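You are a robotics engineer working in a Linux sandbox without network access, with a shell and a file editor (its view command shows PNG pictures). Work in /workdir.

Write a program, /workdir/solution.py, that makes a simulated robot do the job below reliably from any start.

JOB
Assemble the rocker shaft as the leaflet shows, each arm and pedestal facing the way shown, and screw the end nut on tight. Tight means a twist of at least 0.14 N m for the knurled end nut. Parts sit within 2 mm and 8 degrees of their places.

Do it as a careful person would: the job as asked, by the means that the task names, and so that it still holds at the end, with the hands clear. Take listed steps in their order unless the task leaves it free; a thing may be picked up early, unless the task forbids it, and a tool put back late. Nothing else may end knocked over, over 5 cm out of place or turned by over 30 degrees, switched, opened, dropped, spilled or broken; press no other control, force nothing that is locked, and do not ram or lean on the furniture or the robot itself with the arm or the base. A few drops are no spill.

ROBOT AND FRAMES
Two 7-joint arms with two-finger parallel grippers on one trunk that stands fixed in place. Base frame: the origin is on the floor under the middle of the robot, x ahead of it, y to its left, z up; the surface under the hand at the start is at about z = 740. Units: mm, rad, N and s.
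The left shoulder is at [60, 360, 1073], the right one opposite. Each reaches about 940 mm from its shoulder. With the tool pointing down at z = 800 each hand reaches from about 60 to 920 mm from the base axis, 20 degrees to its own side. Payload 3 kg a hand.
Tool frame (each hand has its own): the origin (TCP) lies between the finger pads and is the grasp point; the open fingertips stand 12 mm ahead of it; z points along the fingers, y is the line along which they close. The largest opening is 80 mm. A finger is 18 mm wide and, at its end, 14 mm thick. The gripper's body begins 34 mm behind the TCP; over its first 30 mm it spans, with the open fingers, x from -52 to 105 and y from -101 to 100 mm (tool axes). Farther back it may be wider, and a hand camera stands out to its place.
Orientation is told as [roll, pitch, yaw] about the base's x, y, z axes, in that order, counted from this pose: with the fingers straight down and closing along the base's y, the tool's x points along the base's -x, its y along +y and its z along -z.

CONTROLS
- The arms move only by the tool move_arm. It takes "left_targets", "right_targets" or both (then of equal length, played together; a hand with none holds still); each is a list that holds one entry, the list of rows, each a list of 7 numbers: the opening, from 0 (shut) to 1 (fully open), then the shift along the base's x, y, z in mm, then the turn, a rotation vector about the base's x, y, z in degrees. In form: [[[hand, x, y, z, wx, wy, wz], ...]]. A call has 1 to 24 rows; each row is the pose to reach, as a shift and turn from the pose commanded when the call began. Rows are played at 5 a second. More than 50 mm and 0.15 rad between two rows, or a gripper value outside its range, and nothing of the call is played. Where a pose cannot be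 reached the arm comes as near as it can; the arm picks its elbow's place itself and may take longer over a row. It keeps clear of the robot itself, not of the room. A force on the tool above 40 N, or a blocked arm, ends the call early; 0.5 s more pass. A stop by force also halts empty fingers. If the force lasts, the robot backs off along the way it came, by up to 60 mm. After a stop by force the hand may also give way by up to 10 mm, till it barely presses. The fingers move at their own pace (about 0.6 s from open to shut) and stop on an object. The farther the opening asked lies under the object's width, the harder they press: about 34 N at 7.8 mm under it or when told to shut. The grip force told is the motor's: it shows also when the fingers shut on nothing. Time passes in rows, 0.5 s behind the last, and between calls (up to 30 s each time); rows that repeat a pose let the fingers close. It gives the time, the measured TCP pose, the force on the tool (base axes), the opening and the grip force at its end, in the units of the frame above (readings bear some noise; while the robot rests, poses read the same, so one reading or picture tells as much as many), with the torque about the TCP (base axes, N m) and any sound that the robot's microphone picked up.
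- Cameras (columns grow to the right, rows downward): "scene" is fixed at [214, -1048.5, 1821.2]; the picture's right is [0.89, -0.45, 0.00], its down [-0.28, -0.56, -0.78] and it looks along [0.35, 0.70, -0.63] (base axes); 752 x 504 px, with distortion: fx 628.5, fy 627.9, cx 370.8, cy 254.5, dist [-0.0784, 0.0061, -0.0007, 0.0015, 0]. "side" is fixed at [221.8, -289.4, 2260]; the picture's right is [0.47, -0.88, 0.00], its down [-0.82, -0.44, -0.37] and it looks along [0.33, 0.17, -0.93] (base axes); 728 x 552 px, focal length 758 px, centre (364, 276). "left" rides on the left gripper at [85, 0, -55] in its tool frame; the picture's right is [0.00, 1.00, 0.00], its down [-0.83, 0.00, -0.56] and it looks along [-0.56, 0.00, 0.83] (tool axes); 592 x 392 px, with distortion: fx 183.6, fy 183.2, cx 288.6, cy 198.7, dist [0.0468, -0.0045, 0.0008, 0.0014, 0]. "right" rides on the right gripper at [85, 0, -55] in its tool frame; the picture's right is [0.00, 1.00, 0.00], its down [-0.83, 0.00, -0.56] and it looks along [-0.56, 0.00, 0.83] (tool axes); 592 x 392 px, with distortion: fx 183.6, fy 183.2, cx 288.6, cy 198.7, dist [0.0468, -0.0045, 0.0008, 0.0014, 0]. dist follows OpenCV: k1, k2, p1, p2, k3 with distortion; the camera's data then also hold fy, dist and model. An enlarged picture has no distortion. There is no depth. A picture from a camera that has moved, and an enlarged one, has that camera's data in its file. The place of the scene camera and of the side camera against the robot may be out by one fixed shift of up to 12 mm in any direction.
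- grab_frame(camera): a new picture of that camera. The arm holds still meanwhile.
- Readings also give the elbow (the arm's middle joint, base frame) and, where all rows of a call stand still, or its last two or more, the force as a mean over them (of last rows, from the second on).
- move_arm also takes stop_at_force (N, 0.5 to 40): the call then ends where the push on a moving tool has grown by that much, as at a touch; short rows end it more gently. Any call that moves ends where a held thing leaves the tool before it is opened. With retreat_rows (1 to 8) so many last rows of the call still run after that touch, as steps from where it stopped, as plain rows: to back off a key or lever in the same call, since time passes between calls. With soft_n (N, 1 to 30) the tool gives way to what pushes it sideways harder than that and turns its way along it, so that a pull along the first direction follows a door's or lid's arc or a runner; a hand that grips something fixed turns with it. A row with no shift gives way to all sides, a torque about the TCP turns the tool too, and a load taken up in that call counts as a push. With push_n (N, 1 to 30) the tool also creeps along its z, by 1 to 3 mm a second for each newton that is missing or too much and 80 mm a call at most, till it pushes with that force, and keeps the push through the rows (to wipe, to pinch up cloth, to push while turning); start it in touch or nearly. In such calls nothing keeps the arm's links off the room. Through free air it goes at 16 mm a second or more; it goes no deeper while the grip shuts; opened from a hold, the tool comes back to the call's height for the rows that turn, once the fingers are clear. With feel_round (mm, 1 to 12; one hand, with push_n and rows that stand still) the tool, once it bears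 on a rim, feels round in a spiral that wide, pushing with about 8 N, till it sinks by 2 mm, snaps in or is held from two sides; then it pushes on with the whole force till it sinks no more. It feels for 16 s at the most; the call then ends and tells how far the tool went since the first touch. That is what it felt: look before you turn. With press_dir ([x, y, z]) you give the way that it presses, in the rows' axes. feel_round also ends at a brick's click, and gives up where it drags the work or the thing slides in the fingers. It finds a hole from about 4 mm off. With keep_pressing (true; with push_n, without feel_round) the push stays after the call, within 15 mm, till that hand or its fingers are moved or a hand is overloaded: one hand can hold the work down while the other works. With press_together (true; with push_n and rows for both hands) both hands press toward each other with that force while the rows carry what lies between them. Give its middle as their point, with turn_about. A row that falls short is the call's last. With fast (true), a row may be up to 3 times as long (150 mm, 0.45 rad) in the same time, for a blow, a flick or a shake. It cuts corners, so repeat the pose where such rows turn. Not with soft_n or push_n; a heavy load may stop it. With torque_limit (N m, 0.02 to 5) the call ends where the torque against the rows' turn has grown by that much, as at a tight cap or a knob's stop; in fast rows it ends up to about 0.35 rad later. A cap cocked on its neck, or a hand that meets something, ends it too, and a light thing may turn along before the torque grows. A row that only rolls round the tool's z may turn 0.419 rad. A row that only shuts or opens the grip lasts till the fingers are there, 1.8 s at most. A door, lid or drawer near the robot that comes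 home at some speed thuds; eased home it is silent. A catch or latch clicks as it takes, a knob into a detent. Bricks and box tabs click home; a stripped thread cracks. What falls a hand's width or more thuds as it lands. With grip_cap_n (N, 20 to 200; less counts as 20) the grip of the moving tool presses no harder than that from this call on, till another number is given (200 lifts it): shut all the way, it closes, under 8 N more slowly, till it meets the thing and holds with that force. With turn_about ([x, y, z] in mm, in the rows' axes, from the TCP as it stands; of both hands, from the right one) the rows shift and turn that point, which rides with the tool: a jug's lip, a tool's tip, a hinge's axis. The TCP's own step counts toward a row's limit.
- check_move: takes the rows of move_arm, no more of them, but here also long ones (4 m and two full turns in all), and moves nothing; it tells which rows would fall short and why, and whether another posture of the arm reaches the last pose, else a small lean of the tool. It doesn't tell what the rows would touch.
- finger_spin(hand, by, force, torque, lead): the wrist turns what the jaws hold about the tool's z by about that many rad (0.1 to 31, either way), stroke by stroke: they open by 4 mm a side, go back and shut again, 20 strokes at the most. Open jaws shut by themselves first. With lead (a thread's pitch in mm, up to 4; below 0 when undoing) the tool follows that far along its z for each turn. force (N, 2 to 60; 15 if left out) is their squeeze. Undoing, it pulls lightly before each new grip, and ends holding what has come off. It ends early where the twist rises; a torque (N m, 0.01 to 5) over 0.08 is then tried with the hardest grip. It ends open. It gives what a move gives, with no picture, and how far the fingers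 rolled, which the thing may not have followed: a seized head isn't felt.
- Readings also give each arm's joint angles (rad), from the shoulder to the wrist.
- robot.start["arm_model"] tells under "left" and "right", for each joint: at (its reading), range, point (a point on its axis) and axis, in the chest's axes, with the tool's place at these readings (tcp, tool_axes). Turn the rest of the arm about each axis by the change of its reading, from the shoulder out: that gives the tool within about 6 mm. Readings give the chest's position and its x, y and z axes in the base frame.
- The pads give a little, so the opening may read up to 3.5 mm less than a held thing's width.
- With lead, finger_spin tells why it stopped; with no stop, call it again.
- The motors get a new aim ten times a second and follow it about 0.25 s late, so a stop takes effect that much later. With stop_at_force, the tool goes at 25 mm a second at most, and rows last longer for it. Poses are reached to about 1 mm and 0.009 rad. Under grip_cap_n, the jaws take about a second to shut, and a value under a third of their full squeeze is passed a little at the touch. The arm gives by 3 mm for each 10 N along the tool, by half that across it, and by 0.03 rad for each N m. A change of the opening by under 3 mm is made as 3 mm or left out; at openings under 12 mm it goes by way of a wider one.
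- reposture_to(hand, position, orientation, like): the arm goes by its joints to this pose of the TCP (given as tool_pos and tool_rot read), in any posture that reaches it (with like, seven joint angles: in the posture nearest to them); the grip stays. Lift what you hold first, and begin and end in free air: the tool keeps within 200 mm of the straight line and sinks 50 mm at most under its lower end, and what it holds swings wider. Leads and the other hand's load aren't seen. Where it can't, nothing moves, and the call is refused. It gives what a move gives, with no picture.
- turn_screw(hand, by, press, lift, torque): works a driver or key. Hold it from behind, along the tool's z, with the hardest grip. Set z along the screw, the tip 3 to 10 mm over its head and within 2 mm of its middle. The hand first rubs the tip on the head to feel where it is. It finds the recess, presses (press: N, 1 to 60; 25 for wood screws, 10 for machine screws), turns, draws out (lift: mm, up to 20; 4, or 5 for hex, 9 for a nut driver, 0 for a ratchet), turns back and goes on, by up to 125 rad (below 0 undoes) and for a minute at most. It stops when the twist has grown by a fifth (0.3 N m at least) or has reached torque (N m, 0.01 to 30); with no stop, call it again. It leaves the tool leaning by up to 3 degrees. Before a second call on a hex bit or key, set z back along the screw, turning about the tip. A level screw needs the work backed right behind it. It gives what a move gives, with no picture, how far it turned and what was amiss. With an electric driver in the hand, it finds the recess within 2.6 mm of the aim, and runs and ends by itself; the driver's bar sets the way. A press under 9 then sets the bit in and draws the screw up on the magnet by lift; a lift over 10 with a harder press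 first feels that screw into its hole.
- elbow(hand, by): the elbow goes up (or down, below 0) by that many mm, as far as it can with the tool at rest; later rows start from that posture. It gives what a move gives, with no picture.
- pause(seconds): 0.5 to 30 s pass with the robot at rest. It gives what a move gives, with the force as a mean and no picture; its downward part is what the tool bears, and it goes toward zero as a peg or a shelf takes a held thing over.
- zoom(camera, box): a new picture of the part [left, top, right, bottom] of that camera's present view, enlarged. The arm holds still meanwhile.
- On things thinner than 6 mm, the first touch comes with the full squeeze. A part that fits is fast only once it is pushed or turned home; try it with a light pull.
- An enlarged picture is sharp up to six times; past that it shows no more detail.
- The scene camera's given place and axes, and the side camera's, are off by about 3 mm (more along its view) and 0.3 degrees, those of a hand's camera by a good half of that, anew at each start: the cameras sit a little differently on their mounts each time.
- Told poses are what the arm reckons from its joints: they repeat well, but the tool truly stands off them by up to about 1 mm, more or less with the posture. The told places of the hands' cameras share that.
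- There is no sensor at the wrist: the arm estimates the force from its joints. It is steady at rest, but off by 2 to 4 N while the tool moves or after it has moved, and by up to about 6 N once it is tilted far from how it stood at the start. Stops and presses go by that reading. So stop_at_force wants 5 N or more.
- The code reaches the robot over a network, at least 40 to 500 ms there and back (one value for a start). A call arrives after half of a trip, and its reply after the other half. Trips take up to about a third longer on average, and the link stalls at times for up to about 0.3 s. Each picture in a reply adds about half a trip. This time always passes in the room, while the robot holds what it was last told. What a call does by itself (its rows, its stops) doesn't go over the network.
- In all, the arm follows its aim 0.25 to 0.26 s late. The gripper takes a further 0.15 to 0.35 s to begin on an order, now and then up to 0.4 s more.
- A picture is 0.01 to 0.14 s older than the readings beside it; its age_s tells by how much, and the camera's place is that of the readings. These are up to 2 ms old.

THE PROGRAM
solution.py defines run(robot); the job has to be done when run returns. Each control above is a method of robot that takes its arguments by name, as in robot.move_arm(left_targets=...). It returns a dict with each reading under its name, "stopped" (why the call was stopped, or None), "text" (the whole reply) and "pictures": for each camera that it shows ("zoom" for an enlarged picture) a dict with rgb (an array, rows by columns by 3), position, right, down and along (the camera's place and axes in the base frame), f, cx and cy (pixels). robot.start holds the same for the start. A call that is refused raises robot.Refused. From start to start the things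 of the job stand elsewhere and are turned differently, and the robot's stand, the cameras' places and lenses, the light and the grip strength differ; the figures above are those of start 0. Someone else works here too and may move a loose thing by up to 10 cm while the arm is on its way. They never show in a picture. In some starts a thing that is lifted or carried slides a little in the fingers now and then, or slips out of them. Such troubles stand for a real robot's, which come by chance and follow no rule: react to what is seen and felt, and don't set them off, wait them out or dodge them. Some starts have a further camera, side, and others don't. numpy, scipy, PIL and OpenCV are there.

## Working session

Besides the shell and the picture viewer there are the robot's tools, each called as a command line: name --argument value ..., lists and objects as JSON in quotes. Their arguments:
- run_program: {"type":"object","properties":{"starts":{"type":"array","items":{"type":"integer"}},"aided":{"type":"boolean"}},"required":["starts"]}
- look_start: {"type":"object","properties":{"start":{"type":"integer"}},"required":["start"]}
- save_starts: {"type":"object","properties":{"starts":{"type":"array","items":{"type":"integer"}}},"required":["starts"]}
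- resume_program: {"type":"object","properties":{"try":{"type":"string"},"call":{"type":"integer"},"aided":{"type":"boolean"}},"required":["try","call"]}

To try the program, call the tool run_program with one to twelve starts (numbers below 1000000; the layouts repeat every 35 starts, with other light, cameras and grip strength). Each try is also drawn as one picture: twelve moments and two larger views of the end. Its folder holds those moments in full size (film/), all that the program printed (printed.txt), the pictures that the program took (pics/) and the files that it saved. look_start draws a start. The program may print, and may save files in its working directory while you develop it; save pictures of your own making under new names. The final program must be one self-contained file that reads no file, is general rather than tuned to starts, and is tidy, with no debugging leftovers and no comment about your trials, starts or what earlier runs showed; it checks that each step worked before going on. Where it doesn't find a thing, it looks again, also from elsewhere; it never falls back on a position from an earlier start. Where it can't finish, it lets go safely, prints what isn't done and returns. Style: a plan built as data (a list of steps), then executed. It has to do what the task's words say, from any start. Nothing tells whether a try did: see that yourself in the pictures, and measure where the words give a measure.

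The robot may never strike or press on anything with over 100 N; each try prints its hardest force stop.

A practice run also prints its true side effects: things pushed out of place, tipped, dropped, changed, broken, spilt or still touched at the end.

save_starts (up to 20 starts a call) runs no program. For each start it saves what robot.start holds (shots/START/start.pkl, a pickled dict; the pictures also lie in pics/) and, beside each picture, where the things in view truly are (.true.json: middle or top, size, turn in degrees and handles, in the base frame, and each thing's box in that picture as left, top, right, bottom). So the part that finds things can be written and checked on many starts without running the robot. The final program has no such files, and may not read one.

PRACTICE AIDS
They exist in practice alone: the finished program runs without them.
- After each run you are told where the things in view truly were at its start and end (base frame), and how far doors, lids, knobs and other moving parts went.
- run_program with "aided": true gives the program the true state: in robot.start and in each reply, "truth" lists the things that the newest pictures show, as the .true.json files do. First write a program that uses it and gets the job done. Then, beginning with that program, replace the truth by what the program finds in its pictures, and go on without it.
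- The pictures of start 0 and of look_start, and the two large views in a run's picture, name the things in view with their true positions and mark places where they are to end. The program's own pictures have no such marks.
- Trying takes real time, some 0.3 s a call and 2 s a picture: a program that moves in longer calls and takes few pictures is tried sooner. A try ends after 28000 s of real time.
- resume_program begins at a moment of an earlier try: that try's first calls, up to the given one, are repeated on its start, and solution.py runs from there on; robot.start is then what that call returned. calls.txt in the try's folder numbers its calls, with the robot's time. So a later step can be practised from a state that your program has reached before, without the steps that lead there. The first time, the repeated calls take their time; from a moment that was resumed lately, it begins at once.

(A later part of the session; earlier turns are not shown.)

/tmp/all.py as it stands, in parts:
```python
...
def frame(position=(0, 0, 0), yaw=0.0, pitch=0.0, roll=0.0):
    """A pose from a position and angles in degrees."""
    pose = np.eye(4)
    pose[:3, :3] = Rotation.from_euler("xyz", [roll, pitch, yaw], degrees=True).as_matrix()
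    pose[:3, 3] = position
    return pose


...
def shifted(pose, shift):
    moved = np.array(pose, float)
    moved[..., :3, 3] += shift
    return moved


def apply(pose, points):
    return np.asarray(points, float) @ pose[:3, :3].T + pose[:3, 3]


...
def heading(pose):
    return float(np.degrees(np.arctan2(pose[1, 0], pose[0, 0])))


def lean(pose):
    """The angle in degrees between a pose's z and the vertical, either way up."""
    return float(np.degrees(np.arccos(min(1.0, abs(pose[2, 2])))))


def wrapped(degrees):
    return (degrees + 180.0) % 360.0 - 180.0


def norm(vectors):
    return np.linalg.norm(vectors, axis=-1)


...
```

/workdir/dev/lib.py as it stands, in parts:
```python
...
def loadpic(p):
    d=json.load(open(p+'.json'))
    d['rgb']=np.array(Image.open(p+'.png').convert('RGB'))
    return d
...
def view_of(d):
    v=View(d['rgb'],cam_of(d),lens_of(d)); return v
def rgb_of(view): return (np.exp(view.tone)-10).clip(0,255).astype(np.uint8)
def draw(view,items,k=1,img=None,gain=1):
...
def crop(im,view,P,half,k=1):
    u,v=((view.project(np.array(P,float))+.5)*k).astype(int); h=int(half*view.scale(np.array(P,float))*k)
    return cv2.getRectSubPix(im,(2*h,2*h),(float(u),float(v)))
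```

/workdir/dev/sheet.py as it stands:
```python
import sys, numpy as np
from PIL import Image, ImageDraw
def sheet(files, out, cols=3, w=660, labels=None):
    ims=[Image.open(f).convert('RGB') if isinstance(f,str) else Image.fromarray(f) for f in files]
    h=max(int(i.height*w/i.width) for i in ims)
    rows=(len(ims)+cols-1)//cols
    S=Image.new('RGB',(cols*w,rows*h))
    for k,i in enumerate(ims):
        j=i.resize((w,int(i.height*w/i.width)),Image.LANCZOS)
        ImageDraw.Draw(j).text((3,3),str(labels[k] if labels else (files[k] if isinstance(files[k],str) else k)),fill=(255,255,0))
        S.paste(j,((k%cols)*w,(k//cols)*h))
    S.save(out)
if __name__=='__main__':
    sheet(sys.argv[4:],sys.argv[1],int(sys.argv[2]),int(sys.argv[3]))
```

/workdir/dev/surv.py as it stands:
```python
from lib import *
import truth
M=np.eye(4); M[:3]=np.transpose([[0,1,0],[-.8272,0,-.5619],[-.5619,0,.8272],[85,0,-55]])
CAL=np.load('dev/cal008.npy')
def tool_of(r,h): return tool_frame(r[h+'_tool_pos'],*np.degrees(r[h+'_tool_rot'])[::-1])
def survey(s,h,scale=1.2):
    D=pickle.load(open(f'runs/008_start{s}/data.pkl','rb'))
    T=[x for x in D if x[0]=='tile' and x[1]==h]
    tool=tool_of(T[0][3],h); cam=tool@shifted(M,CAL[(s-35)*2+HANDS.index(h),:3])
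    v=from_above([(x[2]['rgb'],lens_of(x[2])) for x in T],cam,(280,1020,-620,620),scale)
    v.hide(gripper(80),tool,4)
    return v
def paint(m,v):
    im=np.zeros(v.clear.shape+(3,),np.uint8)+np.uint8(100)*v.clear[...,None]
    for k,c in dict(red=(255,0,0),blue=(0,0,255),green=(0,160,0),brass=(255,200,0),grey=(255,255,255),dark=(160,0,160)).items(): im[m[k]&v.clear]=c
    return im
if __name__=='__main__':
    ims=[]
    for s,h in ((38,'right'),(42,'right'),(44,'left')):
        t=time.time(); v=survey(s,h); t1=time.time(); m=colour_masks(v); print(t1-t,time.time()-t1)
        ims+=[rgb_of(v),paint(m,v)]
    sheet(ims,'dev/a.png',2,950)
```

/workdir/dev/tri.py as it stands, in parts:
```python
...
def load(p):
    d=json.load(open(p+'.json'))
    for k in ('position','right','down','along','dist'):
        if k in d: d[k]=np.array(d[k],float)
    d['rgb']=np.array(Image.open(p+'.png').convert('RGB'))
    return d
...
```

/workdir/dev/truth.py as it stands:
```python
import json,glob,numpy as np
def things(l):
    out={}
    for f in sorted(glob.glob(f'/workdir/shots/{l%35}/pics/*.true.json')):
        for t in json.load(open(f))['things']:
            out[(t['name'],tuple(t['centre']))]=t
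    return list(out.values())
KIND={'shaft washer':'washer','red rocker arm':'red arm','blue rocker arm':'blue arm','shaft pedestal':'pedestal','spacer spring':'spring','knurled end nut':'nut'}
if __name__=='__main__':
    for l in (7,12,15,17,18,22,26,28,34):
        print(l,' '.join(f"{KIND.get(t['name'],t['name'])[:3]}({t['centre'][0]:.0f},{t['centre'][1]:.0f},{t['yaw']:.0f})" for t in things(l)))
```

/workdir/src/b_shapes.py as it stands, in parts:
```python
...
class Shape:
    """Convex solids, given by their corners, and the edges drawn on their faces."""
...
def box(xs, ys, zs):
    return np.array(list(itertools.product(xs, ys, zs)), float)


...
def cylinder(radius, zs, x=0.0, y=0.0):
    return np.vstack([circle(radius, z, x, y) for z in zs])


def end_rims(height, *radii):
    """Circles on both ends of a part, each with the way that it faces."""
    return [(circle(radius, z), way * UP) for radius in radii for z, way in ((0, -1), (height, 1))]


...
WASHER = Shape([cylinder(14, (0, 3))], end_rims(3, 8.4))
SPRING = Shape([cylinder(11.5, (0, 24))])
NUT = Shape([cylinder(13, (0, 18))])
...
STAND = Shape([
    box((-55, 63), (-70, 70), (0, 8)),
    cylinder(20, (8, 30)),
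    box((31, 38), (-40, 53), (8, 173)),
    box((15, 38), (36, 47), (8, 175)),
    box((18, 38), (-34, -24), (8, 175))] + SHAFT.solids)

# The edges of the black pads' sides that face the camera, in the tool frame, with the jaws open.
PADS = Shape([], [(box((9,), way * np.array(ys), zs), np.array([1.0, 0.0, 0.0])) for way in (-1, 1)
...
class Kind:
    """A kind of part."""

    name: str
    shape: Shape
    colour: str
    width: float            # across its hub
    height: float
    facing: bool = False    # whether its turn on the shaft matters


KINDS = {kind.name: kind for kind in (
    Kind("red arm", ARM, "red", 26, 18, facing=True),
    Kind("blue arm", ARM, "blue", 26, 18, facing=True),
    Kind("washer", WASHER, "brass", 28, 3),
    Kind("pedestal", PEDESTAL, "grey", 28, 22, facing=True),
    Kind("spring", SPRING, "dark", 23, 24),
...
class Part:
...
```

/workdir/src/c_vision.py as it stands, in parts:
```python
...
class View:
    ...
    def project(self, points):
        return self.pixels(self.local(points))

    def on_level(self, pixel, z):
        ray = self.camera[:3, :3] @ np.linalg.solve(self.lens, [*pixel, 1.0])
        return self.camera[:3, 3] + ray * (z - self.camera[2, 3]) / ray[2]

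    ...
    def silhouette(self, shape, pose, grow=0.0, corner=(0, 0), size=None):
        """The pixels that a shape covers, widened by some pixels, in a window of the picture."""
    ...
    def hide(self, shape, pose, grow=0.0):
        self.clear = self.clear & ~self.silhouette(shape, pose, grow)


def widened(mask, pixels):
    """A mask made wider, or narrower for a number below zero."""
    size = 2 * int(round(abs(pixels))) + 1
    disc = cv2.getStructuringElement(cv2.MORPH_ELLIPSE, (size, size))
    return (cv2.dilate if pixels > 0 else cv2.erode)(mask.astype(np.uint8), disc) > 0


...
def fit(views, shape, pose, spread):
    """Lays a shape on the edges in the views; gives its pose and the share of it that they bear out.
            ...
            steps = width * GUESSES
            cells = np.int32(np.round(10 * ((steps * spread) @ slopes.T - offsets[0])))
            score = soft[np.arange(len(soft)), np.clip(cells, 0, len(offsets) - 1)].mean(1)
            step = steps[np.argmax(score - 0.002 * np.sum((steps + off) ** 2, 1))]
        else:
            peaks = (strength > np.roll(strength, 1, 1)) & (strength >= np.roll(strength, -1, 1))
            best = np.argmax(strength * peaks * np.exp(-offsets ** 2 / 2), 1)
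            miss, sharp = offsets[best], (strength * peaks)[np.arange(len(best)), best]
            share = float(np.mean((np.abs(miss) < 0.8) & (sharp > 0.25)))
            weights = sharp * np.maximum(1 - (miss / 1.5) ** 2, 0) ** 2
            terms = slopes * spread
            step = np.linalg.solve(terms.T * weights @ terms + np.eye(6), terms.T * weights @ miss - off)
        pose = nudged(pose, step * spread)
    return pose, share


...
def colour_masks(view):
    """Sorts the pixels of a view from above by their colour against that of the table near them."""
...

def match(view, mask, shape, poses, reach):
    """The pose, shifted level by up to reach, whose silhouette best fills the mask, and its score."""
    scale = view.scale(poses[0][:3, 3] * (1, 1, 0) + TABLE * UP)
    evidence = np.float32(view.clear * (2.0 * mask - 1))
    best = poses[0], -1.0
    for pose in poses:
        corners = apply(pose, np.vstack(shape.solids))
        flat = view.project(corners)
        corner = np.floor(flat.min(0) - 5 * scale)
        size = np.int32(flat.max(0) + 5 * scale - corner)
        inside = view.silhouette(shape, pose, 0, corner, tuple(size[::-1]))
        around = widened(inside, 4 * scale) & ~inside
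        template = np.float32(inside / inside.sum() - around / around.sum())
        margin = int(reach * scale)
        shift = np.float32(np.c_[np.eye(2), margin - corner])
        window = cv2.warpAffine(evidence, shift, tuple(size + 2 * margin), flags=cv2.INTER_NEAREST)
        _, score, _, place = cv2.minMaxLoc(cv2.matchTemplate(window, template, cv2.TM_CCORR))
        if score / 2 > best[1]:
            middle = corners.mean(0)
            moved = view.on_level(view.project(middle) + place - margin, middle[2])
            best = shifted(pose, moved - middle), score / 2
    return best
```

View /workdir/dev/a.png

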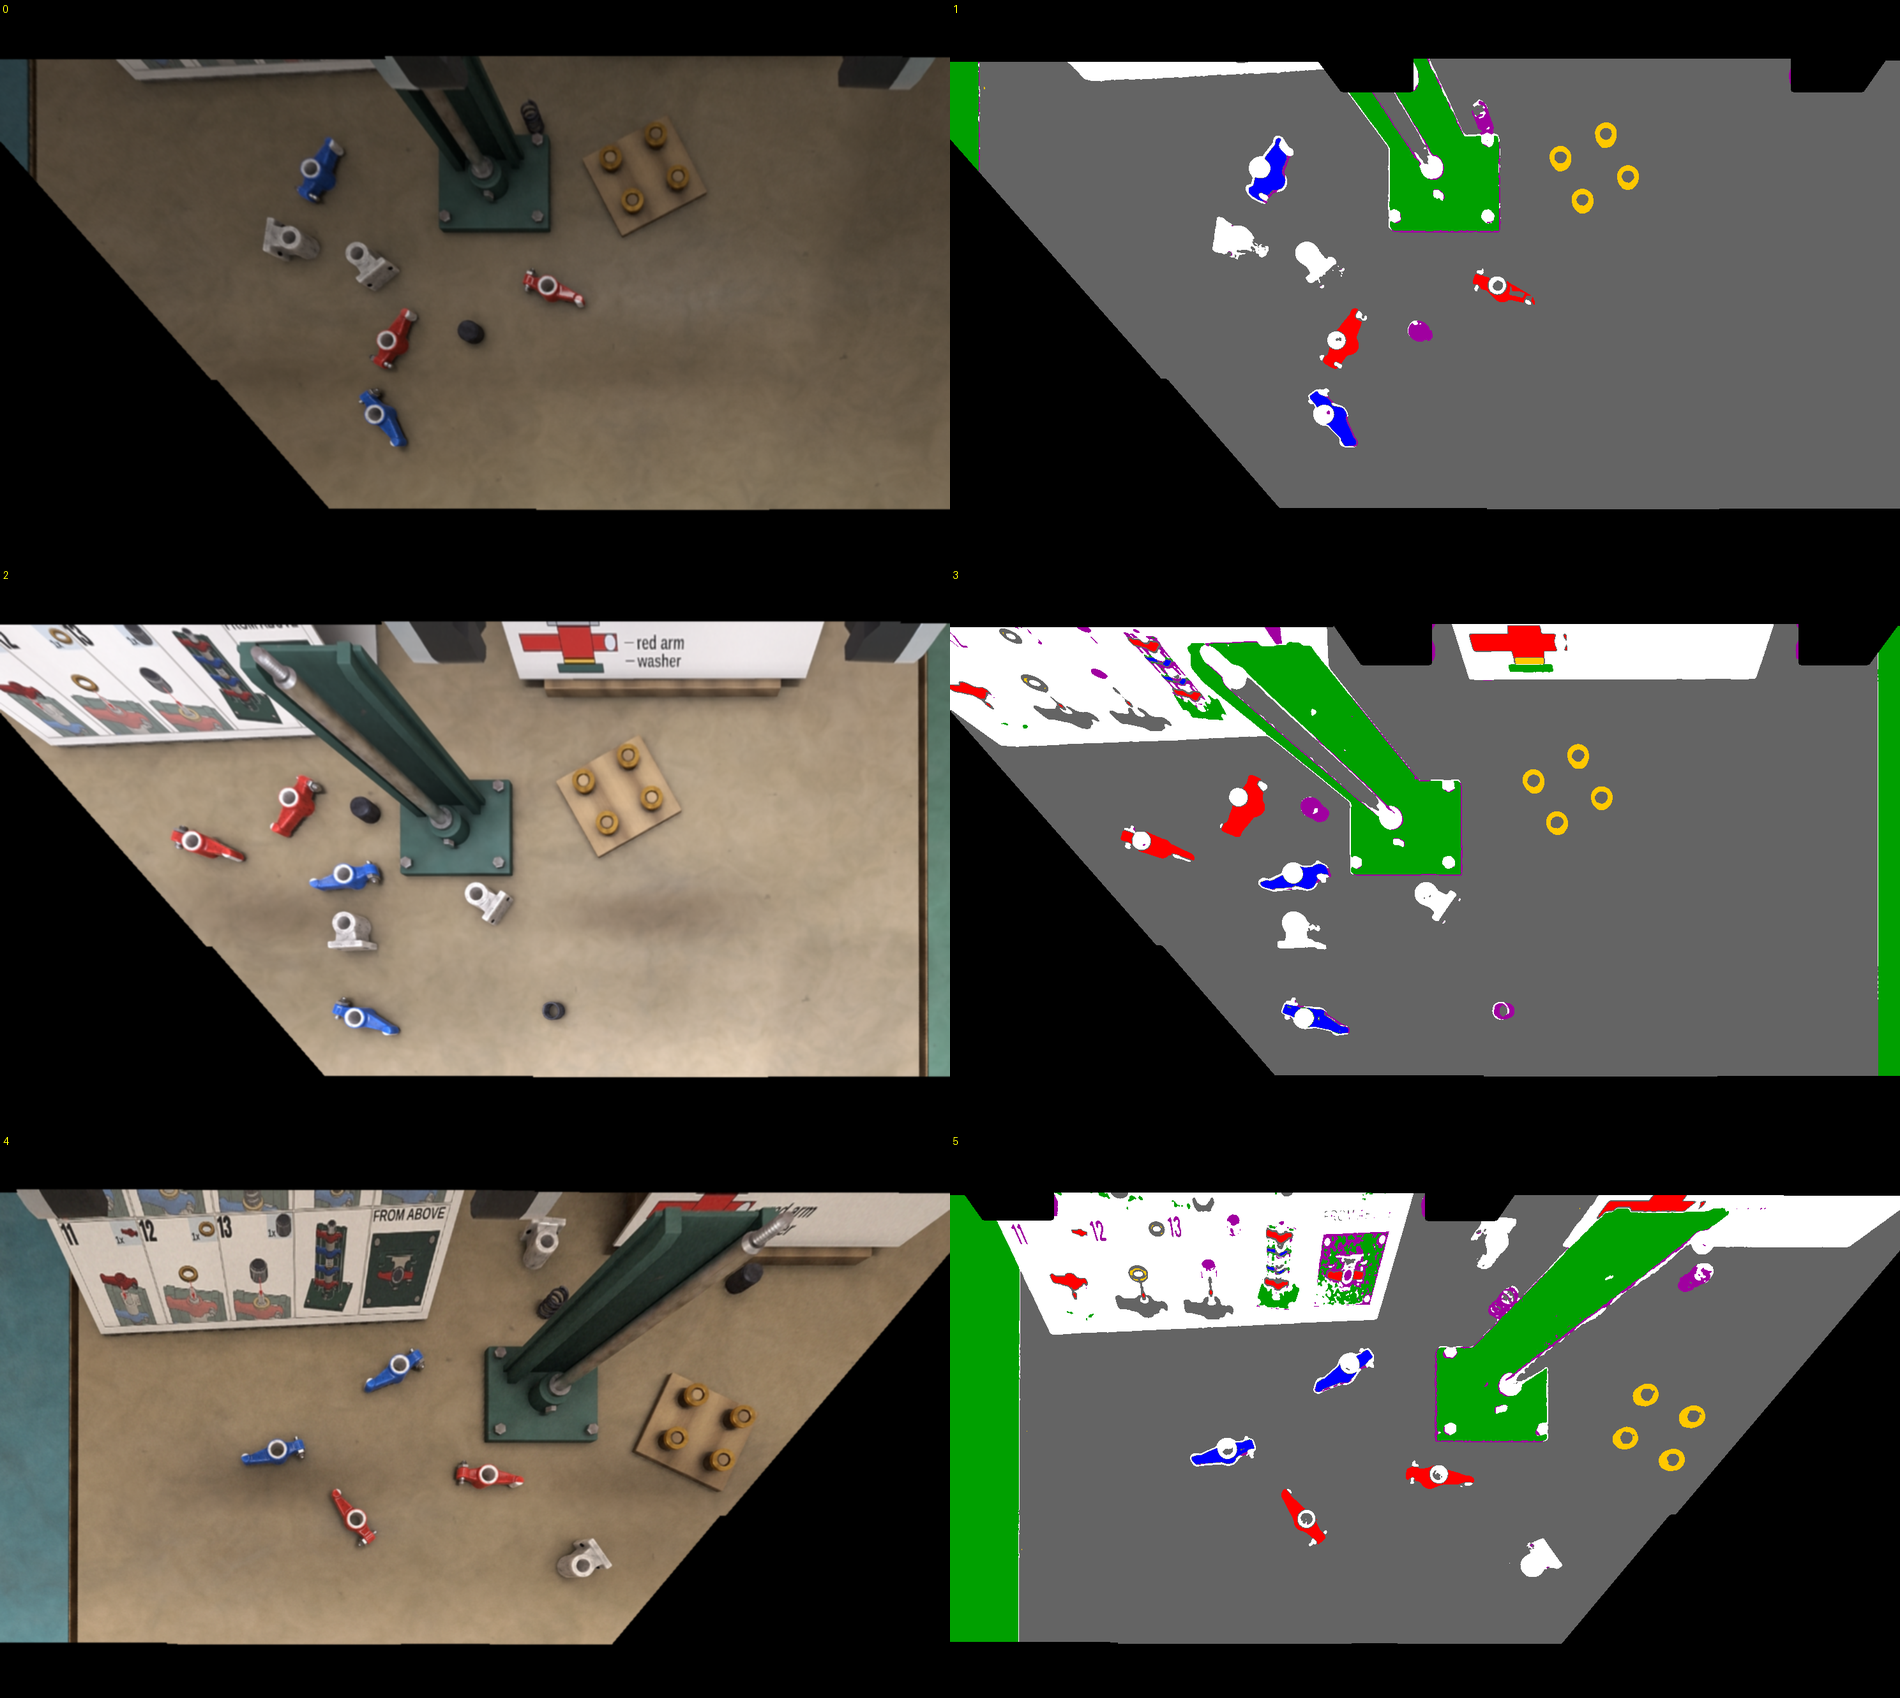

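```bash
cd /workdir; python3 - <<'E'
s=open('src/b_shapes.py').read()
s=s.replace('''SPRING = Shape([cylinder(11.5, (0, 24))])''','''SPRING = Shape([cylinder(11.5, (0, 24))], end_rims(24, 8.9))''')
s=s.replace('''# The edges of the black''','''# The two leaning cards: their shape, their lean, and about where they stand from the shaft.
CARDS = (
    (Shape([box((0, 4), (-210, 210), (0, 304))]), 29.4, (130, 230, 0)),
    (Shape([box((0, 4), (-180, 180), (17, 313)), box((-12, 0), (-150, 150), (-4, 12))]), 20.8, (170, -260, 0)))

# The edges of the black''')
s=s.replace('''    facing: bool = False    # whether its turn on the shaft matters
''','''    facing: bool = False    # whether its turn on the shaft matters
    perch: float = 0.0      # how high above the table it is kept

    def rests(self):
        """The ways that it can lie, as poses over a point of the table."""
        return [frame((0, 0, z)) for z in sorted({self.perch, 0.0}, reverse=True)]
''')
s=s.replace('''"brass", 28, 3),''','''"brass", 28, 3, perch=15),''')
open('src/b_shapes.py','w').write(s)
s=open('src/c_vision.py').read()
s=s.replace("share = float(np.mean((np.abs(miss) < 0.8) & (sharp > 0.25)))","share = float(np.mean(np.exp(-miss ** 2) * np.minimum(sharp / 0.3, 1) ** 2))")
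i=s.index('def match')
s=s[:i]+'''def match(view, mask, shape, pose, reach):
    """The pose, shifted level by up to reach, whose silhouette best fills the mask, and its score."""
    corners = apply(pose, np.vstack(shape.solids))
    middle, flat = corners.mean(0), view.project(corners)
    scale = view.scale(middle)
    corner = np.floor(flat.min(0) - 5 * scale)
    size = np.int32(flat.max(0) + 5 * scale - corner)
    inside = view.silhouette(shape, pose, 0, corner, tuple(size[::-1]))
    around = widened(inside, 4 * scale) & ~inside
    template = np.float32(inside / inside.sum() - around / around.sum()) / 2
    margin = int(reach * scale)
    shift = np.c_[np.eye(2), margin - corner]
    marked, clear = (cv2.warpAffine(image.view(np.uint8), shift, tuple(size + 2 * margin), flags=cv2.INTER_NEAREST)
                     for image in (mask, view.clear))
    scores = cv2.matchTemplate(np.float32(clear * (2.0 * marked - 1)), template, cv2.TM_CCORR)
    _, score, _, place = cv2.minMaxLoc(scores)
    return shifted(pose, view.on_level(view.project(middle) + place - margin, middle[2]) - middle), score


def best_of(results):
    return max(results, key=lambda result: result[1])


def find_stand(views):
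    """The stand's pose, or None."""
    plate = Shape(STAND.solids[:1])
    greens = [colour_masks(view)["green"] for view in views]
    pose, _ = best_of(match(view, green, plate, frame((700, 0, TABLE), yaw), 300)
                      for view, green in zip(views, greens) for yaw in range(-24, 25, 4))
    pose, _ = fit(views, plate, pose, (4, 4, 0, 0, 0, 2))
    pose, share = fit(views, STAND, pose, (1.5, 1.5, 0, 0, 0, 0.7))
    return pose if share > 0.4 else None


def find_card(views, card, stand):
    """The pose of one of the leaning cards, or None."""
    shape, slope, place = card
    face = shape.solids[0]
    foot = Shape([np.minimum(face, (4, 300, face[0, 2] + 40))])
    papers = [(view, colour_masks(view)["grey"]) for view in views]
    where = apply(stand, place)
    for reach, yaws in ((150, range(-15, 16, 5)), (25, np.arange(-15, 16, 1.5))):
        pose, score = best_of(match(view, paper, foot, frame(where, yaw, slope), reach)
                              for view, paper in papers for yaw in yaws)
        where = pose[:3, 3]
    return pose if score > 0.15 else None


def find_parts(view):
    """The parts that a view from above shows."""
    masks = colour_masks(view)
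    scale = view.lens[0, 0] / (view.camera[2, 3] - TABLE)
    parts = []
    for colour in ("red", "blue", "brass", "dark", "grey"):
        seeds = widened(widened(widened(masks[colour] & view.clear, -0.6 * scale), 4.6 * scale), -4 * scale)
        _, _, stats, centres = cv2.connectedComponentsWithStats(seeds.view(np.uint8))
        mask = masks[colour] | masks["grey"] | masks["dark"]
        if colour == "brass":
            mask = widened(widened(masks[colour], 10 * scale), -10 * scale)
        for centre in centres[1:][(stats[1:, 4] > 120 * scale ** 2) & (stats[1:, 4] < 5000 * scale ** 2)]:
            part, score = best_of(explain(view, mask, kind, rest, centre) for kind in KINDS.values()
                                  if kind.colour == colour for rest in kind.rests())
            part.score = score
            if score > 0.3:
                parts.append(part)
                view.hide(part.kind.shape, part.pose, scale)
    return parts


def explain(view, mask, kind, rest, pixel):
    """The best way to see a blob as a part of this kind that lies so, and its score."""
    middle = apply(rest, (0, 0, kind.height / 2))
    place = view.on_level(pixel, TABLE + middle[2]) - middle
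    turns = range(0, 360, 12) if kind.facing or lean(rest) > 10 else (0,)
    matches = [match(view, mask, kind.shape, frame(place, yaw) @ rest, 14) for yaw in turns]
    results = []
    for pose, filled in sorted(matches, key=lambda result: -result[1])[:4]:
        pose, share = fit([view], kind.shape, pose, (2, 2, 0, 0, 0, 5 * kind.facing))
        results.append((Part(kind, pose), (share + filled) / 2))
        results[-1][0].dbg = share, filled
    return best_of(results)
'''
open('src/c_vision.py','w').write(s)
E
cat >> dev/truth.py <<'E'
def true_parts(l):
    out=[]
    for t in things(l):
        if t['name'] in KIND:
            k=KIND[t['name']]; k='end nut' if k=='nut' else k
            o={'red arm':(6.3,2.2),'blue arm':(6.3,2.2),'pedestal':(0,-8)}.get(k,(0,0)); a=np.radians(t['yaw'])
            c=np.array(t['centre'][:2])+[o[0]*np.cos(a)-o[1]*np.sin(a),o[0]*np.sin(a)+o[1]*np.cos(a)]
            out.append((k,(*c,t['foot_top_z'][0]),t['yaw']+90))
    return out
E
cat > dev/t3.py <<'E'
from surv import *
ims=[];E={}
for s in range(35,47):
    t=time.time(); V=[survey(s,h) for h in HANDS]
    st=find_stand(V)
    for v in V: v.hide(STAND,st,3)
    cards=[find_card(V,c,st) for c in CARDS]
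    line=f'{s} stand {st[:3,3].round(1)} {heading(st):.1f} '+' '.join('None' if c is None else f'{(c[:2,3]-st[:2,3]).round()} {heading(c):.0f}' for c in cards)
    T=truth.true_parts(s); seen=set()
    for v in V:
        c0=v.clear.copy()
        for c,p in zip(CARDS,cards):
            if p is not None: v.hide(c[0],p,5)
        P=find_parts(v)
        for p in P:
            i=np.argmin([np.hypot(*(np.array(x[1][:2])-p.pose[:2,3])) for x in T]); k,c,yaw=T[i]
            e=p.pose[:3,3]-c; dy=wrapped(heading(p.pose)-yaw)*p.kind.facing
            if k!=p.kind.name or norm(e)>4 or abs(dy)>4: line+=f'\n   BAD {p.kind.name} ({k}) {p.pose[:3,3].round()} {e.round()} {dy:.0f} {np.round(p.dbg,2)}'
            else: seen.add(i); E.setdefault(k,[]).append([*e[:2],dy,*p.dbg])
        v.clear=c0
        if s in(40,44): ims.append(draw(v,[(STAND,st)]+[(c[0],p) for c,p in zip(CARDS,cards) if p is not None]+[(p.kind.shape,p.pose) for p in P],gain=1.4))
    print(line,'missing',[(T[i][0],np.round(T[i][1][:2]).tolist()) for i in range(len(T)) if i not in seen],round(time.time()-t,1))
for k,e in E.items(): e=np.array(e); print(k,len(e),e.mean(0).round(2),e.std(0).round(2),e.min(0)[3:].round(2))
sheet(ims,'dev/a.png',2,980)
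E
python3 dev/t3.py
```

```text
35 stand [772.9 -79.8 740. ] 0.8 [152. 249.] 3 [ 139. -194.] 0
   BAD blue arm (blue arm) [579. 307. 740.] [ 3. -3. -0.] 8 [0.43 0.46]
   BAD washer (washer) [ 852. -283.  740.] [ 18. -19. -15.] -0 [0.86 0.89]
   BAD washer (washer) [ 792. -302.  740.] [ 15. -20. -15.] -0 [0.83 0.92]
   BAD washer (washer) [ 772. -239.  740.] [ 15. -17. -15.] -0 [0.87 0.91]
   BAD end nut (spring) [713.  55. 740.] [ 3.  2. -0.] -0 [0.59 0.63]
   BAD red arm (red arm) [627. 187. 740.] [-5. -4.  0.] 1 [0.58 0.32]
   BAD blue arm (blue arm) [822.  99. 740.] [ 1. 14.  0.] 7 [0.41 0.42]
   BAD washer (washer) [ 828. -202.  740.] [ 14.   1. -15.] -0 [0.82 0.92]
   BAD washer (washer) [ 790. -284.  740.] [ 13.  -2. -15.] -0 [0.76 0.94]
   BAD end nut (spring) [711.  53. 740.] [ 1. -0. -0.] -0 [0.52 0.62] missing [('spring', [710.0, 53.0]), ('washer', [777.0, -282.0]), ('end nut', [914.0, -177.0])] 7.8
36 stand [770.9 -80.7 740. ] 0.2 [157. 299.] 2 [ 144. -219.] 0
   BAD blue arm (blue arm) [522.  12. 740.] [-10. -14.  -0.] -169 [0.42 0.26]
   BAD washer (washer) [ 847. -293.  740.] [ 14. -20. -15.] -0 [0.89 0.89]
   BAD washer (washer) [ 830. -229.  740.] [ 13. -18. -15.] -0 [0.86 0.88]
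   BAD washer (washer) [ 787. -309.  740.] [ 12. -21. -15.] -0 [0.88 0.92]
   BAD washer (washer) [ 770. -244.  740.] [ 11. -18. -15.] -0 [0.87 0.89]
   BAD end nut (spring) [788.  57. 740.] [ 3.  1. -0.] 0 [0.62 0.69]
   BAD end nut (end nut) [ 563. -115.  740.] [-3.  3. -0.] -0 [0.72 0.71]
   BAD red arm (red arm) [786. 265. 740.] [ 9. 15.  0.] 179 [0.4  0.37]
   BAD red arm (red arm) [777. 250. 740.] [-0. -0. -0.] 165 [0.68 0.31]
   BAD blue arm (blue arm) [654.  18. 740.] [18.  3.  0.] 171 [0.34 0.46]
   BAD blue arm (blue arm) [540.  41. 740.] [ 8. 15.  0.] -177 [0.37 0.45]
   BAD blue arm (blue arm) [531.  21. 740.] [-1. -4.  0.] -2 [0.55 0.35]
   BAD washer (washer) [ 848. -276.  740.] [ 15.  -3. -15.] -0 [0.85 0.91]
   BAD washer (washer) [ 832. -211.  740.] [ 15.  -0. -15.] -0 [0.78 0.91]
   BAD washer (washer) [ 788. -292.  740.] [ 13.  -4. -15.] -0 [0.83 0.94]
   BAD washer (washer) [ 771. -227.  740.] [ 12.  -1. -15.] -0 [0.85 0.93]
   BAD end nut (spring) [788.  55. 740.] [ 3. -1. -0.] 0 [0.54 0.61] missing [('washer', [833.0, -273.0]), ('washer', [817.0, -211.0]), ('spring', [785.0, 56.0]), ('washer', [775.0, -288.0]), ('washer', [759.0, -226.0])] 7.8
37 stand [720.5 -28.9 740. ] -0.7 [157. 260.] -2 [ 178. -264.] 0
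   BAD blue arm (blue arm) [674. 215. 740.] [ 6.  3. -0.] -7 [0.42 0.48]
   BAD washer (washer) [ 777. -253.  755.] [ 3. -4.  0.] -0 [0.91 0.93]
   BAD washer (washer) [ 766. -190.  755.] [ 2. -4. -0.] -0 [0.89 0.93]
   BAD washer (washer) [ 717. -263.  755.] [ 2. -4. -0.] -0 [0.84 0.92]
   BAD end nut (spring) [ 734. -369.  740.] [  8. -12.  -0.] 0 [0.64 0.64]
   BAD end nut (spring) [ 728. -356.  740.] [ 2.  1. -0.] 0 [0.72 0.73] missing [('spring', [726.0, -357.0])] 7.8
38 stand [771.7 -28.4 740. ] -0.1 [152. 250.] 3 [ 146. -176.] 0
   BAD red arm (red arm) [583.  91. 740.] [13. -7.  0.] -175 [0.49 0.37]
   BAD blue arm (blue arm) [798. 187. 740.] [15. -6. -0.] -177 [0.41 0.48]
   BAD blue arm (blue arm) [467. 107. 740.] [-10.  -6.   0.] -171 [0.56 0.27]
   BAD washer (washer) [ 829. -240.  755.] [ 1. -4.  0.] -0 [0.84 0.9 ]
   BAD washer (washer) [ 789. -288.  740.] [ 15. -24. -15.] -0 [0.88 0.91]
   BAD washer (washer) [ 844. -236.  740.] [ 16.   0. -15.] -0 [0.8  0.91]
   BAD washer (washer) [ 813. -177.  740.] [ 15.   3. -15.] -0 [0.86 0.92]
   BAD washer (washer) [ 788. -265.  740.] [ 14.  -1. -15.] -0 [0.8  0.94]
   BAD spring (spring) [847. -81. 740.] [-5. -1.  0.] 0 [0.53 0.51] missing [('washer', [828.0, -236.0]), ('spring', [852.0, -80.0]), ('washer', [774.0, -264.0])] 8.0
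39 stand [672.1  18.  740. ] 0.4 [151. 347.] -3 [ 177. -265.] 0
   BAD red arm (red arm) [449.  70. 740.] [ 1. -0.  0.] 180 [0.59 0.49]
   BAD red arm (red arm) [446.  50. 740.] [ -3. -20.   0.] 10 [0.39 0.23]
   BAD blue arm (blue arm) [642. 358. 740.] [-5. -0. -0.] 3 [0.5  0.27]
   BAD washer (washer) [ 822. -153.  740.] [ 17. -18. -15.] 0 [0.93 0.44]
   BAD washer (washer) [ 803. -202.  755.] [ 4. -3. -0.] 0 [0.88 0.82]
   BAD washer (washer) [ 755. -214.  740.] [ 15. -20. -15.] 0 [0.85 0.94]
   BAD pedestal (pedestal) [881. 136. 740.] [122. -44.  -0.] -159 [0.46 0.35]
   BAD red arm (red arm) [681. 170. 740.] [13. 16. -0.] 4 [0.31 0.45]
   BAD red arm (red arm) [452.  89. 740.] [ 4. 19.  0.] -169 [0.37 0.24]
   BAD blue arm (blue arm) [850. -33. 740.] [14.  5.  0.] -178 [0.4  0.53]
   BAD blue arm (blue arm) [834. -42. 740.] [-2. -4.  0.] -2 [0.6  0.36]
   BAD washer (washer) [ 818. -133.  740.] [ 13.   2. -15.] 0 [0.71 0.79]
   BAD washer (washer) [ 757. -127.  740.] [ 12.   3. -15.] 0 [0.79 0.94]
   BAD washer (washer) [ 752. -193.  740.] [ 12.   1. -15.] 0 [0.8  0.94]
   BAD pedestal (pedestal) [919. 145. 740.] [160. -35.   0.] -180 [0.54 0.14] missing [('washer', [805.0, -135.0]), ('washer', [740.0, -194.0]), ('blue arm', [836.0, -38.0])] 8.2
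40 stand [672.   70.3 740. ] -0.9 [127. 323.] -6 [ 179. -267.] 0
   BAD blue arm (blue arm) [528. 461. 740.] [ 5. 13.  0.] -180 [0.38 0.45]
   BAD blue arm (blue arm) [522. 444. 740.] [-1. -3.  0.] 6 [0.55 0.28]
   BAD end nut (spring) [ 630. -133.  740.] [ 3. -1. -0.] -0 [0.65 0.73]
   BAD pedestal (pedestal) [744. 116. 740.] [-5. 21. -0.] -106 [0.63 0.33]
   BAD washer (washer) [ 765. -100.  740.] [ 14.   5. -15.] 0 [0.86 0.95]
   BAD washer (washer) [ 760. -167.  740.] [ 14.   2. -15.] 0 [0.85 0.92]
   BAD washer (washer) [ 698. -162.  740.] [ 11.   2. -15.] 0 [0.85 0.94]
   BAD end nut (spring) [ 628. -130.  740.] [1. 2. 0.] -0 [0.7  0.71]
   BAD pedestal (pedestal) [903. 203. 740.] [78. 96.  0.] -78 [0.32 0.42] missing [('blue arm', [523.0, 447.0]), ('spring', [627.0, -132.0]), ('pedestal', [749.0, 95.0])] 7.1
41 stand [725.5  21.9 740. ] -0.0 [152. 299.] -2 [ 174. -268.] 0
   BAD red arm (red arm) [602. 109. 740.] [-2.  2.  0.] 5 [0.64 0.27]
   BAD end nut (spring) [759. 123. 740.] [ 3. -2. -0.] 0 [0.62 0.74]
   BAD pedestal (washer) [696. -31. 740.] [  4.  92. -15.] 149 [0.58 0.18]
   BAD blue arm (blue arm) [570. 325. 740.] [ 3.  3. -0.] -1 [0.69 0.78]
   BAD end nut (end nut) [829. -23. 740.] [ 5.  1. -0.] 0 [0.62 0.69]
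   BAD pedestal (pedestal) [837. 218. 740.] [ 5.  2. -0.] -2 [0.74 0.79]
   BAD pedestal (pedestal) [747. 325. 740.] [ 5.  3. -0.] -1 [0.76 0.91] missing [('end nut', [824.0, -24.0])] 8.2
42 stand [669.6  20.3 740. ] -0.8 [119. 309.] 3 [ 173. -269.] 3
   BAD red arm (red arm) [702. 219. 740.] [-5. -2.  0.] -2 [0.63 0.28]
   BAD washer (washer) [ 769. -218.  740.] [ 10. -17. -15.] -0 [0.91 0.91]
   BAD washer (washer) [ 737. -160.  740.] [ 10. -15. -15.] -0 [0.83 0.93]
   BAD washer (washer) [ 715. -249.  740.] [  9. -18. -15.] -0 [0.87 0.93]
   BAD washer (washer) [ 683. -191.  740.] [  8. -16. -15.] -0 [0.9  0.93]
   BAD end nut (washer) [908.  -2. 740.] [181. 143. -15.] -0 [0.62 0.24]
   BAD end nut (end nut) [692. 135. 740.] [-4.  0. -0.] -0 [0.76 0.71]
   BAD red arm (red arm) [657. 356. 740.] [ 4. 14. -0.] -1 [0.46 0.4 ]
   BAD red arm (red arm) [650. 342. 740.] [-2.  0.  0.] 5 [0.59 0.36]
   BAD blue arm (blue arm) [429. 135. 740.] [-2. -6.  0.] 0 [0.54 0.29]
   BAD washer (washer) [ 771. -200.  740.] [ 12.   1. -15.] -0 [0.83 0.92]
   BAD washer (washer) [ 739. -142.  740.] [ 12.   3. -15.] -0 [0.88 0.94]
   BAD washer (washer) [ 717. -230.  740.] [ 11.   1. -15.] -0 [0.83 0.95]
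   BAD washer (washer) [ 684. -172.  740.] [  9.   3. -15.] -0 [0.88 0.95]
   BAD pedestal (red arm) [911. 159. 740.] [204. -63.  -0.] -151 [0.49 0.28] missing [('washer', [759.0, -201.0]), ('washer', [727.0, -145.0]), ('washer', [706.0, -231.0]), ('washer', [675.0, -175.0])] 8.0
43 stand [671.  119.3 740. ] -1.4 [122. 287.] -3 [ 180. -266.] 0
   BAD red arm (red arm) [715. 295. 740.] [14.  1. -0.] -180 [0.42 0.42]
   BAD red arm (red arm) [697. 294. 740.] [-4. -0. -0.] 6 [0.58 0.3 ]
   BAD red arm (red arm) [484. 128. 740.] [-2. -2. -0.] 9 [0.53 0.2 ]
   BAD blue arm (blue arm) [587. 272. 740.] [10.  8.  0.] -175 [0.43 0.43]
   BAD washer (washer) [ 755. -127.  740.] [  8. -15. -15.] 0 [0.92 0.92]
   BAD washer (washer) [692. -62. 740.] [  7. -12. -15.] 0 [0.84 0.93]
   BAD washer (washer) [ 693. -128.  740.] [  6. -14. -15.] -0 [0.85 0.93]
   BAD end nut (spring) [602. -74. 740.] [-0. -1.  0.] 0 [0.62 0.68]
   BAD red arm (red arm) [490. 147. 740.] [ 4. 18. -0.] -177 [0.35 0.4 ]
   BAD blue arm (blue arm) [868.  89. 740.] [18.  3. -0.] 175 [0.42 0.37]
   BAD washer (washer) [760. -40. 740.] [ 15.   8. -15.] -0 [0.8  0.92]
   BAD end nut (washer) [ 914. -491.  740.] [ 167. -379.  -15.] 0 [0.59 0.23] missing [] 8.1
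44 stand [669.2 -81.9 740. ] -0.1 [218. 322.] 0 [ 174. -264.] 2
   BAD red arm (blue arm) [828. 112. 740.] [122.   6.  -0.] 13 [0.45 0.23]
   BAD red arm (blue arm) [827. 187. 740.] [122.  81.  -0.] -135 [0.54 0.2 ]
   BAD washer (washer) [ 676. -287.  740.] [  7. -21. -15.] 0 [0.89 0.93]
   BAD washer (washer) [ 647. -346.  740.] [  5. -22. -15.] 0 [0.9  0.92]
   BAD washer (washer) [ 619. -260.  740.] [  4. -20. -15.] 0 [0.91 0.94]
   BAD washer (washer) [ 591. -320.  740.] [  4. -22. -15.] 0 [0.9  0.93]
   BAD spring (blue arm) [864. 525. 740.] [265. 267.   0.] -0 [0.33 0.34]
   BAD end nut (blue arm) [865. 131. 740.] [160.  25.   0.] -0 [0.52 0.2 ]
   BAD end nut (pedestal) [848.  57. 740.] [ -7. 132.   0.] 0 [0.34 0.44]
   BAD spring (blue arm) [786.  74. 740.] [ 81. -32.   0.] -0 [0.35 0.41]
   BAD end nut (spring) [786. -94. 740.] [-2. -5. -0.] 0 [0.83 0.5 ]
   BAD pedestal (pedestal) [ 869. -192.  740.] [  14. -118.    0.] -41 [0.66 0.18]
   BAD pedestal (blue arm) [820.  68. 740.] [114. -38.   0.] 133 [0.39 0.23]
   BAD red arm (blue arm) [831. 154. 740.] [126.  48.   0.] -61 [0.29 0.4 ]
   BAD red arm (blue arm) [826. 228. 740.] [120. 122.  -0.] -136 [0.31 0.29]
   BAD red arm (red arm) [572.   7. 740.] [ 3. 11.  0.] 0 [0.41 0.37]
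   BAD red arm (red arm) [564. -17. 740.] [ -5. -13.   0.] -171 [0.47 0.3 ]
   BAD washer (washer) [ 678. -267.  740.] [  9.  -1. -15.] 0 [0.76 0.94]
   BAD washer (washer) [ 649. -327.  740.] [  7.  -3. -15.] 0 [0.95 0.95]
   BAD end nut (blue arm) [867. 123. 740.] [162.  17.   0.] -0 [0.32 0.31]
   BAD end nut (blue arm) [865. 247. 740.] [160. 141.   0.] -0 [0.47 0.15]
   BAD end nut (spring) [789. -86. 740.] [1. 3. 0.] 0 [0.89 0.38] missing [('washer', [642.0, -324.0]), ('washer', [669.0, -266.0]), ('spring', [788.0, -89.0])] 10.1
45 stand [719.3 -28.8 740. ] -0.6 [131. 280.] 2 [ 177. -250.] 0
   BAD washer (washer) [ 738. -234.  740.] [ 10. -19. -15.] -0 [0.88 0.93]
   BAD washer (washer) [ 730. -168.  740.] [ 10. -16. -15.] -0 [0.9  0.92]
   BAD end nut (end nut) [ 844. -199.  740.] [-4.  1. -0.] 0 [0.66 0.64]
   BAD spring (spring) [ 592. -250.  740.] [-3.  3. -0.] -0 [0.57 0.61]
   BAD pedestal (pedestal) [888.  28. 740.] [ 17. 113.   0.] 56 [0.37 0.33]
   BAD red arm (red arm) [593. 273. 740.] [ 5. 20. -0.] -160 [0.39 0.38]
   BAD red arm (red arm) [503. -56. 740.] [4. 3. 0.] 7 [0.42 0.39]
   BAD red arm (red arm) [496. -57. 740.] [-3.  1.  0.] 6 [0.67 0.34]
   BAD washer (washer) [ 799. -205.  740.] [ 12.   3. -15.] 0 [0.82 0.94]
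   BAD end nut (end nut) [ 842. -199.  740.] [-6.  1. -0.] 0 [0.8 0.7] missing [('end nut', [848.0, -200.0])] 8.3
46 stand [671.   69.5 740. ] -0.4 [140. 256.] 0 [ 179. -261.] 0
   BAD washer (washer) [ 730. -152.  740.] [ 12. -14. -15.] -0 [0.88 0.92]
   BAD blue arm (blue arm) [690. 265. 740.] [ 7. 16. -0.] 179 [0.41 0.42]
   BAD washer (washer) [ 730. -134.  740.] [ 12.   4. -15.] -0 [0.86 0.92]
   BAD washer (washer) [718. -69. 740.] [ 11.   6. -15.] -0 [0.82 0.93]
   BAD end nut (spring) [839.  -0. 740.] [ 4. -1. -0.] 0 [0.6  0.56]
   BAD pedestal (spring) [906. 147. 740.] [ 71. 146.   0.] -43 [0.42 0.4 ]
   BAD pedestal (pedestal) [437. 262. 740.] [ 0. 24.  0.] -52 [0.62 0.41] missing [('spring', [835.0, 1.0]), ('washer', [718.0, -138.0])] 7.8
red arm 42 [-0.35  0.04  0.42  0.64  0.66] [1.42 1.25 1.22 0.05 0.15] [0.46 0.34]
blue arm 45 [-0.64 -0.3   0.48  0.66  0.54] [1.21 1.5  1.   0.06 0.18] [0.49 0.26]
washer 42 [-0.21 -0.66  0.    0.88  0.91] [1.33 1.51 0.   0.04 0.04] [0.79 0.67]
pedestal 41 [-0.19 -0.19  0.03  0.76  0.71] [1.4  1.11 0.86 0.05 0.1 ] [0.65 0.43]
end nut 16 [-0.91 -0.51  0.    0.71  0.65] [1.38 1.57 0.   0.1  0.14] [0.61 0.27]
spring 6 [ 0.17 -0.39  0.    0.61  0.67] [0.96 1.35 0.   0.05 0.04] [0.55 0.61]
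```

```bash
cd /workdir; cat > dev/t2.py <<'E'
from surv import *
ims=[]
def ringdraw(n,run,sh,p,half=22):
    d=loadpic(f'runs/{run}/pics/{n:03d}_zoom'); v=view_of(d)
    q,s=fit([v],sh,p,np.array([2.5,2.5,1.5,0,0,0])); print(n,np.round(q[:3,3]-p[:3,3],1),round(s,2))
    ims.append(crop(draw(v,[(sh,q)],3,d['rgb'],1.5),v,q[:3,3]+(0,0,np.ptp(sh.solids[0][:,2])/2),half,3))
ringdraw(39,'005_start0',WASHER,frame((757,-222,755)));ringdraw(42,'005_start0',WASHER,frame((757,-222,755)))
ringdraw(44,'005_start0',NUT,frame((914,-177,740)));ringdraw(51,'005_start0',SPRING,frame((710,53,740)))
sheet(ims,'dev/a.png',4,440); a=np.array(Image.open('dev/a.png'))
ims=[]
for k in ('spring','end nut'):
  for s in range(35,47):
    c=[x for x in truth.true_parts(s) if x[0]==k][0][1]; v=survey(s,'left' if c[1]>0 else 'right')
    ims.append(crop((rgb_of(v)*1.5).clip(0,255).astype(np.uint8),v,np.add(c,(0,0,10)),28))
sheet(ims,'dev/b.png',12,146); b=np.array(Image.open('dev/b.png'))
Image.fromarray(np.vstack([a[:,:b.shape[1]],b])).save('dev/a.png')
E
python3 dev/t2.py
```

```text
39 [-0.9 -0.4 -1.4] 0.98
42 [-2.1 -0.6 -0.3] 0.99
44 [-3.8 -1.3 -2.3] 0.72
51 [-1.4 -1.9 -4.7] 0.8
```

View /workdir/dev/a.png

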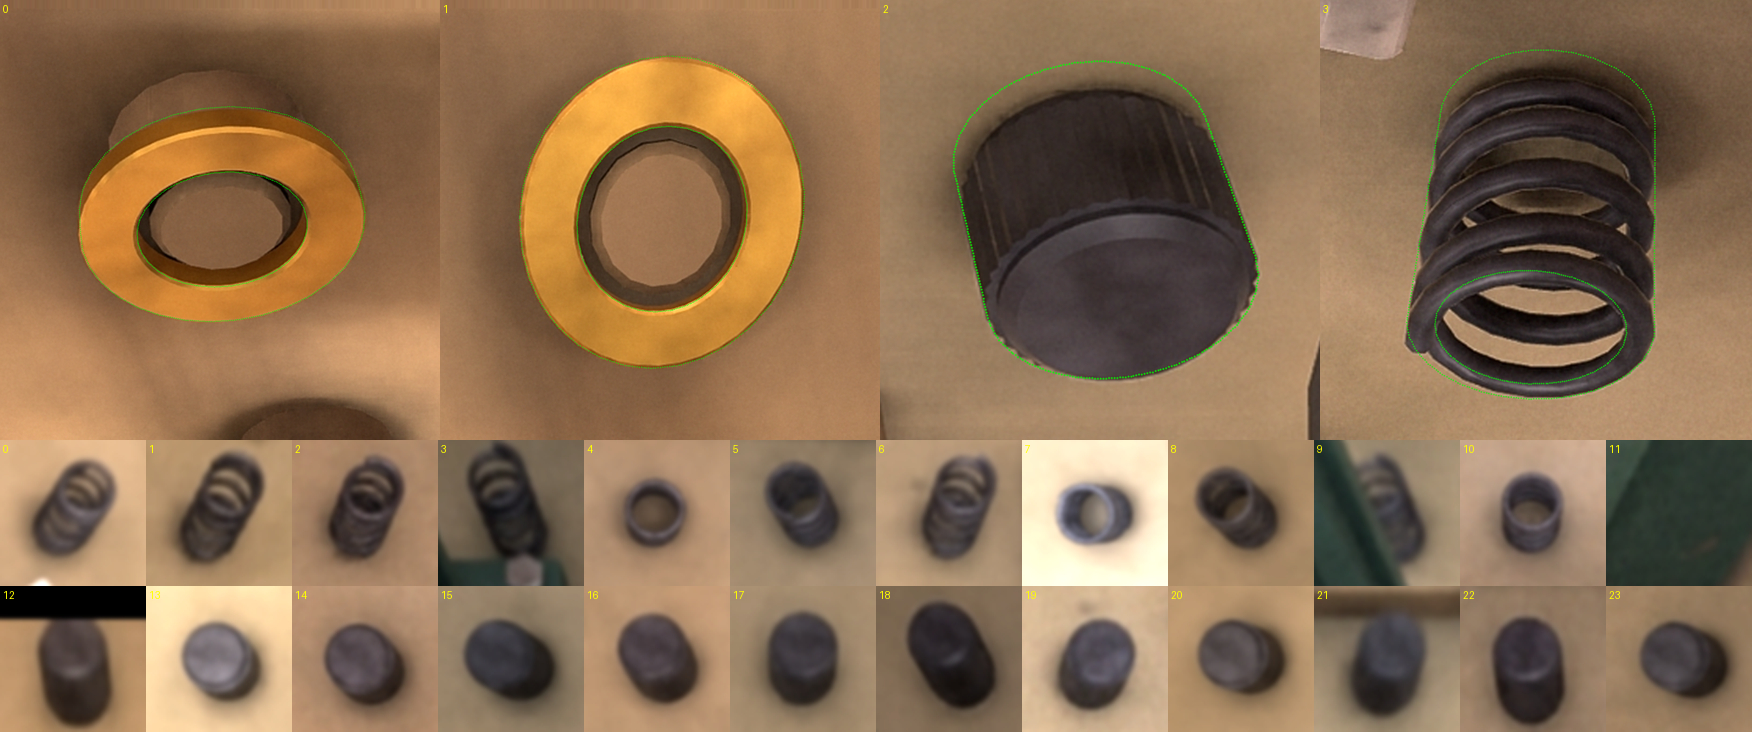

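```bash
cd /workdir; ls runs/009_start28/pics/*zoom.png | tr '\n' ' ' | sed 's/runs.009_start28.pics.//g; s/_zoom.png//g'; echo; python3 - <<'E'
import sys,glob,json
sys.path.insert(0,'dev')
from sheet import sheet
F=[f for f in sorted(glob.glob('runs/009_start28/pics/*zoom.png'))]
H=[f for f in F if json.load(open(f[:-4]+'.json'))['position'][2]<1300]
sel=[H[i] for i in (0,2,3,12,13,-7,-6,-2,-1)]
sheet(sel,'dev/a.png',3,592,[f[-12:-9] for f in sel])
E
```

```text
016 020 023 056 059 063 078 081 085 098 101 105 117 121 124 138 141 144 157 161 164 177 180 184 197 200 203 215 218 222 226 230 232 235 
```

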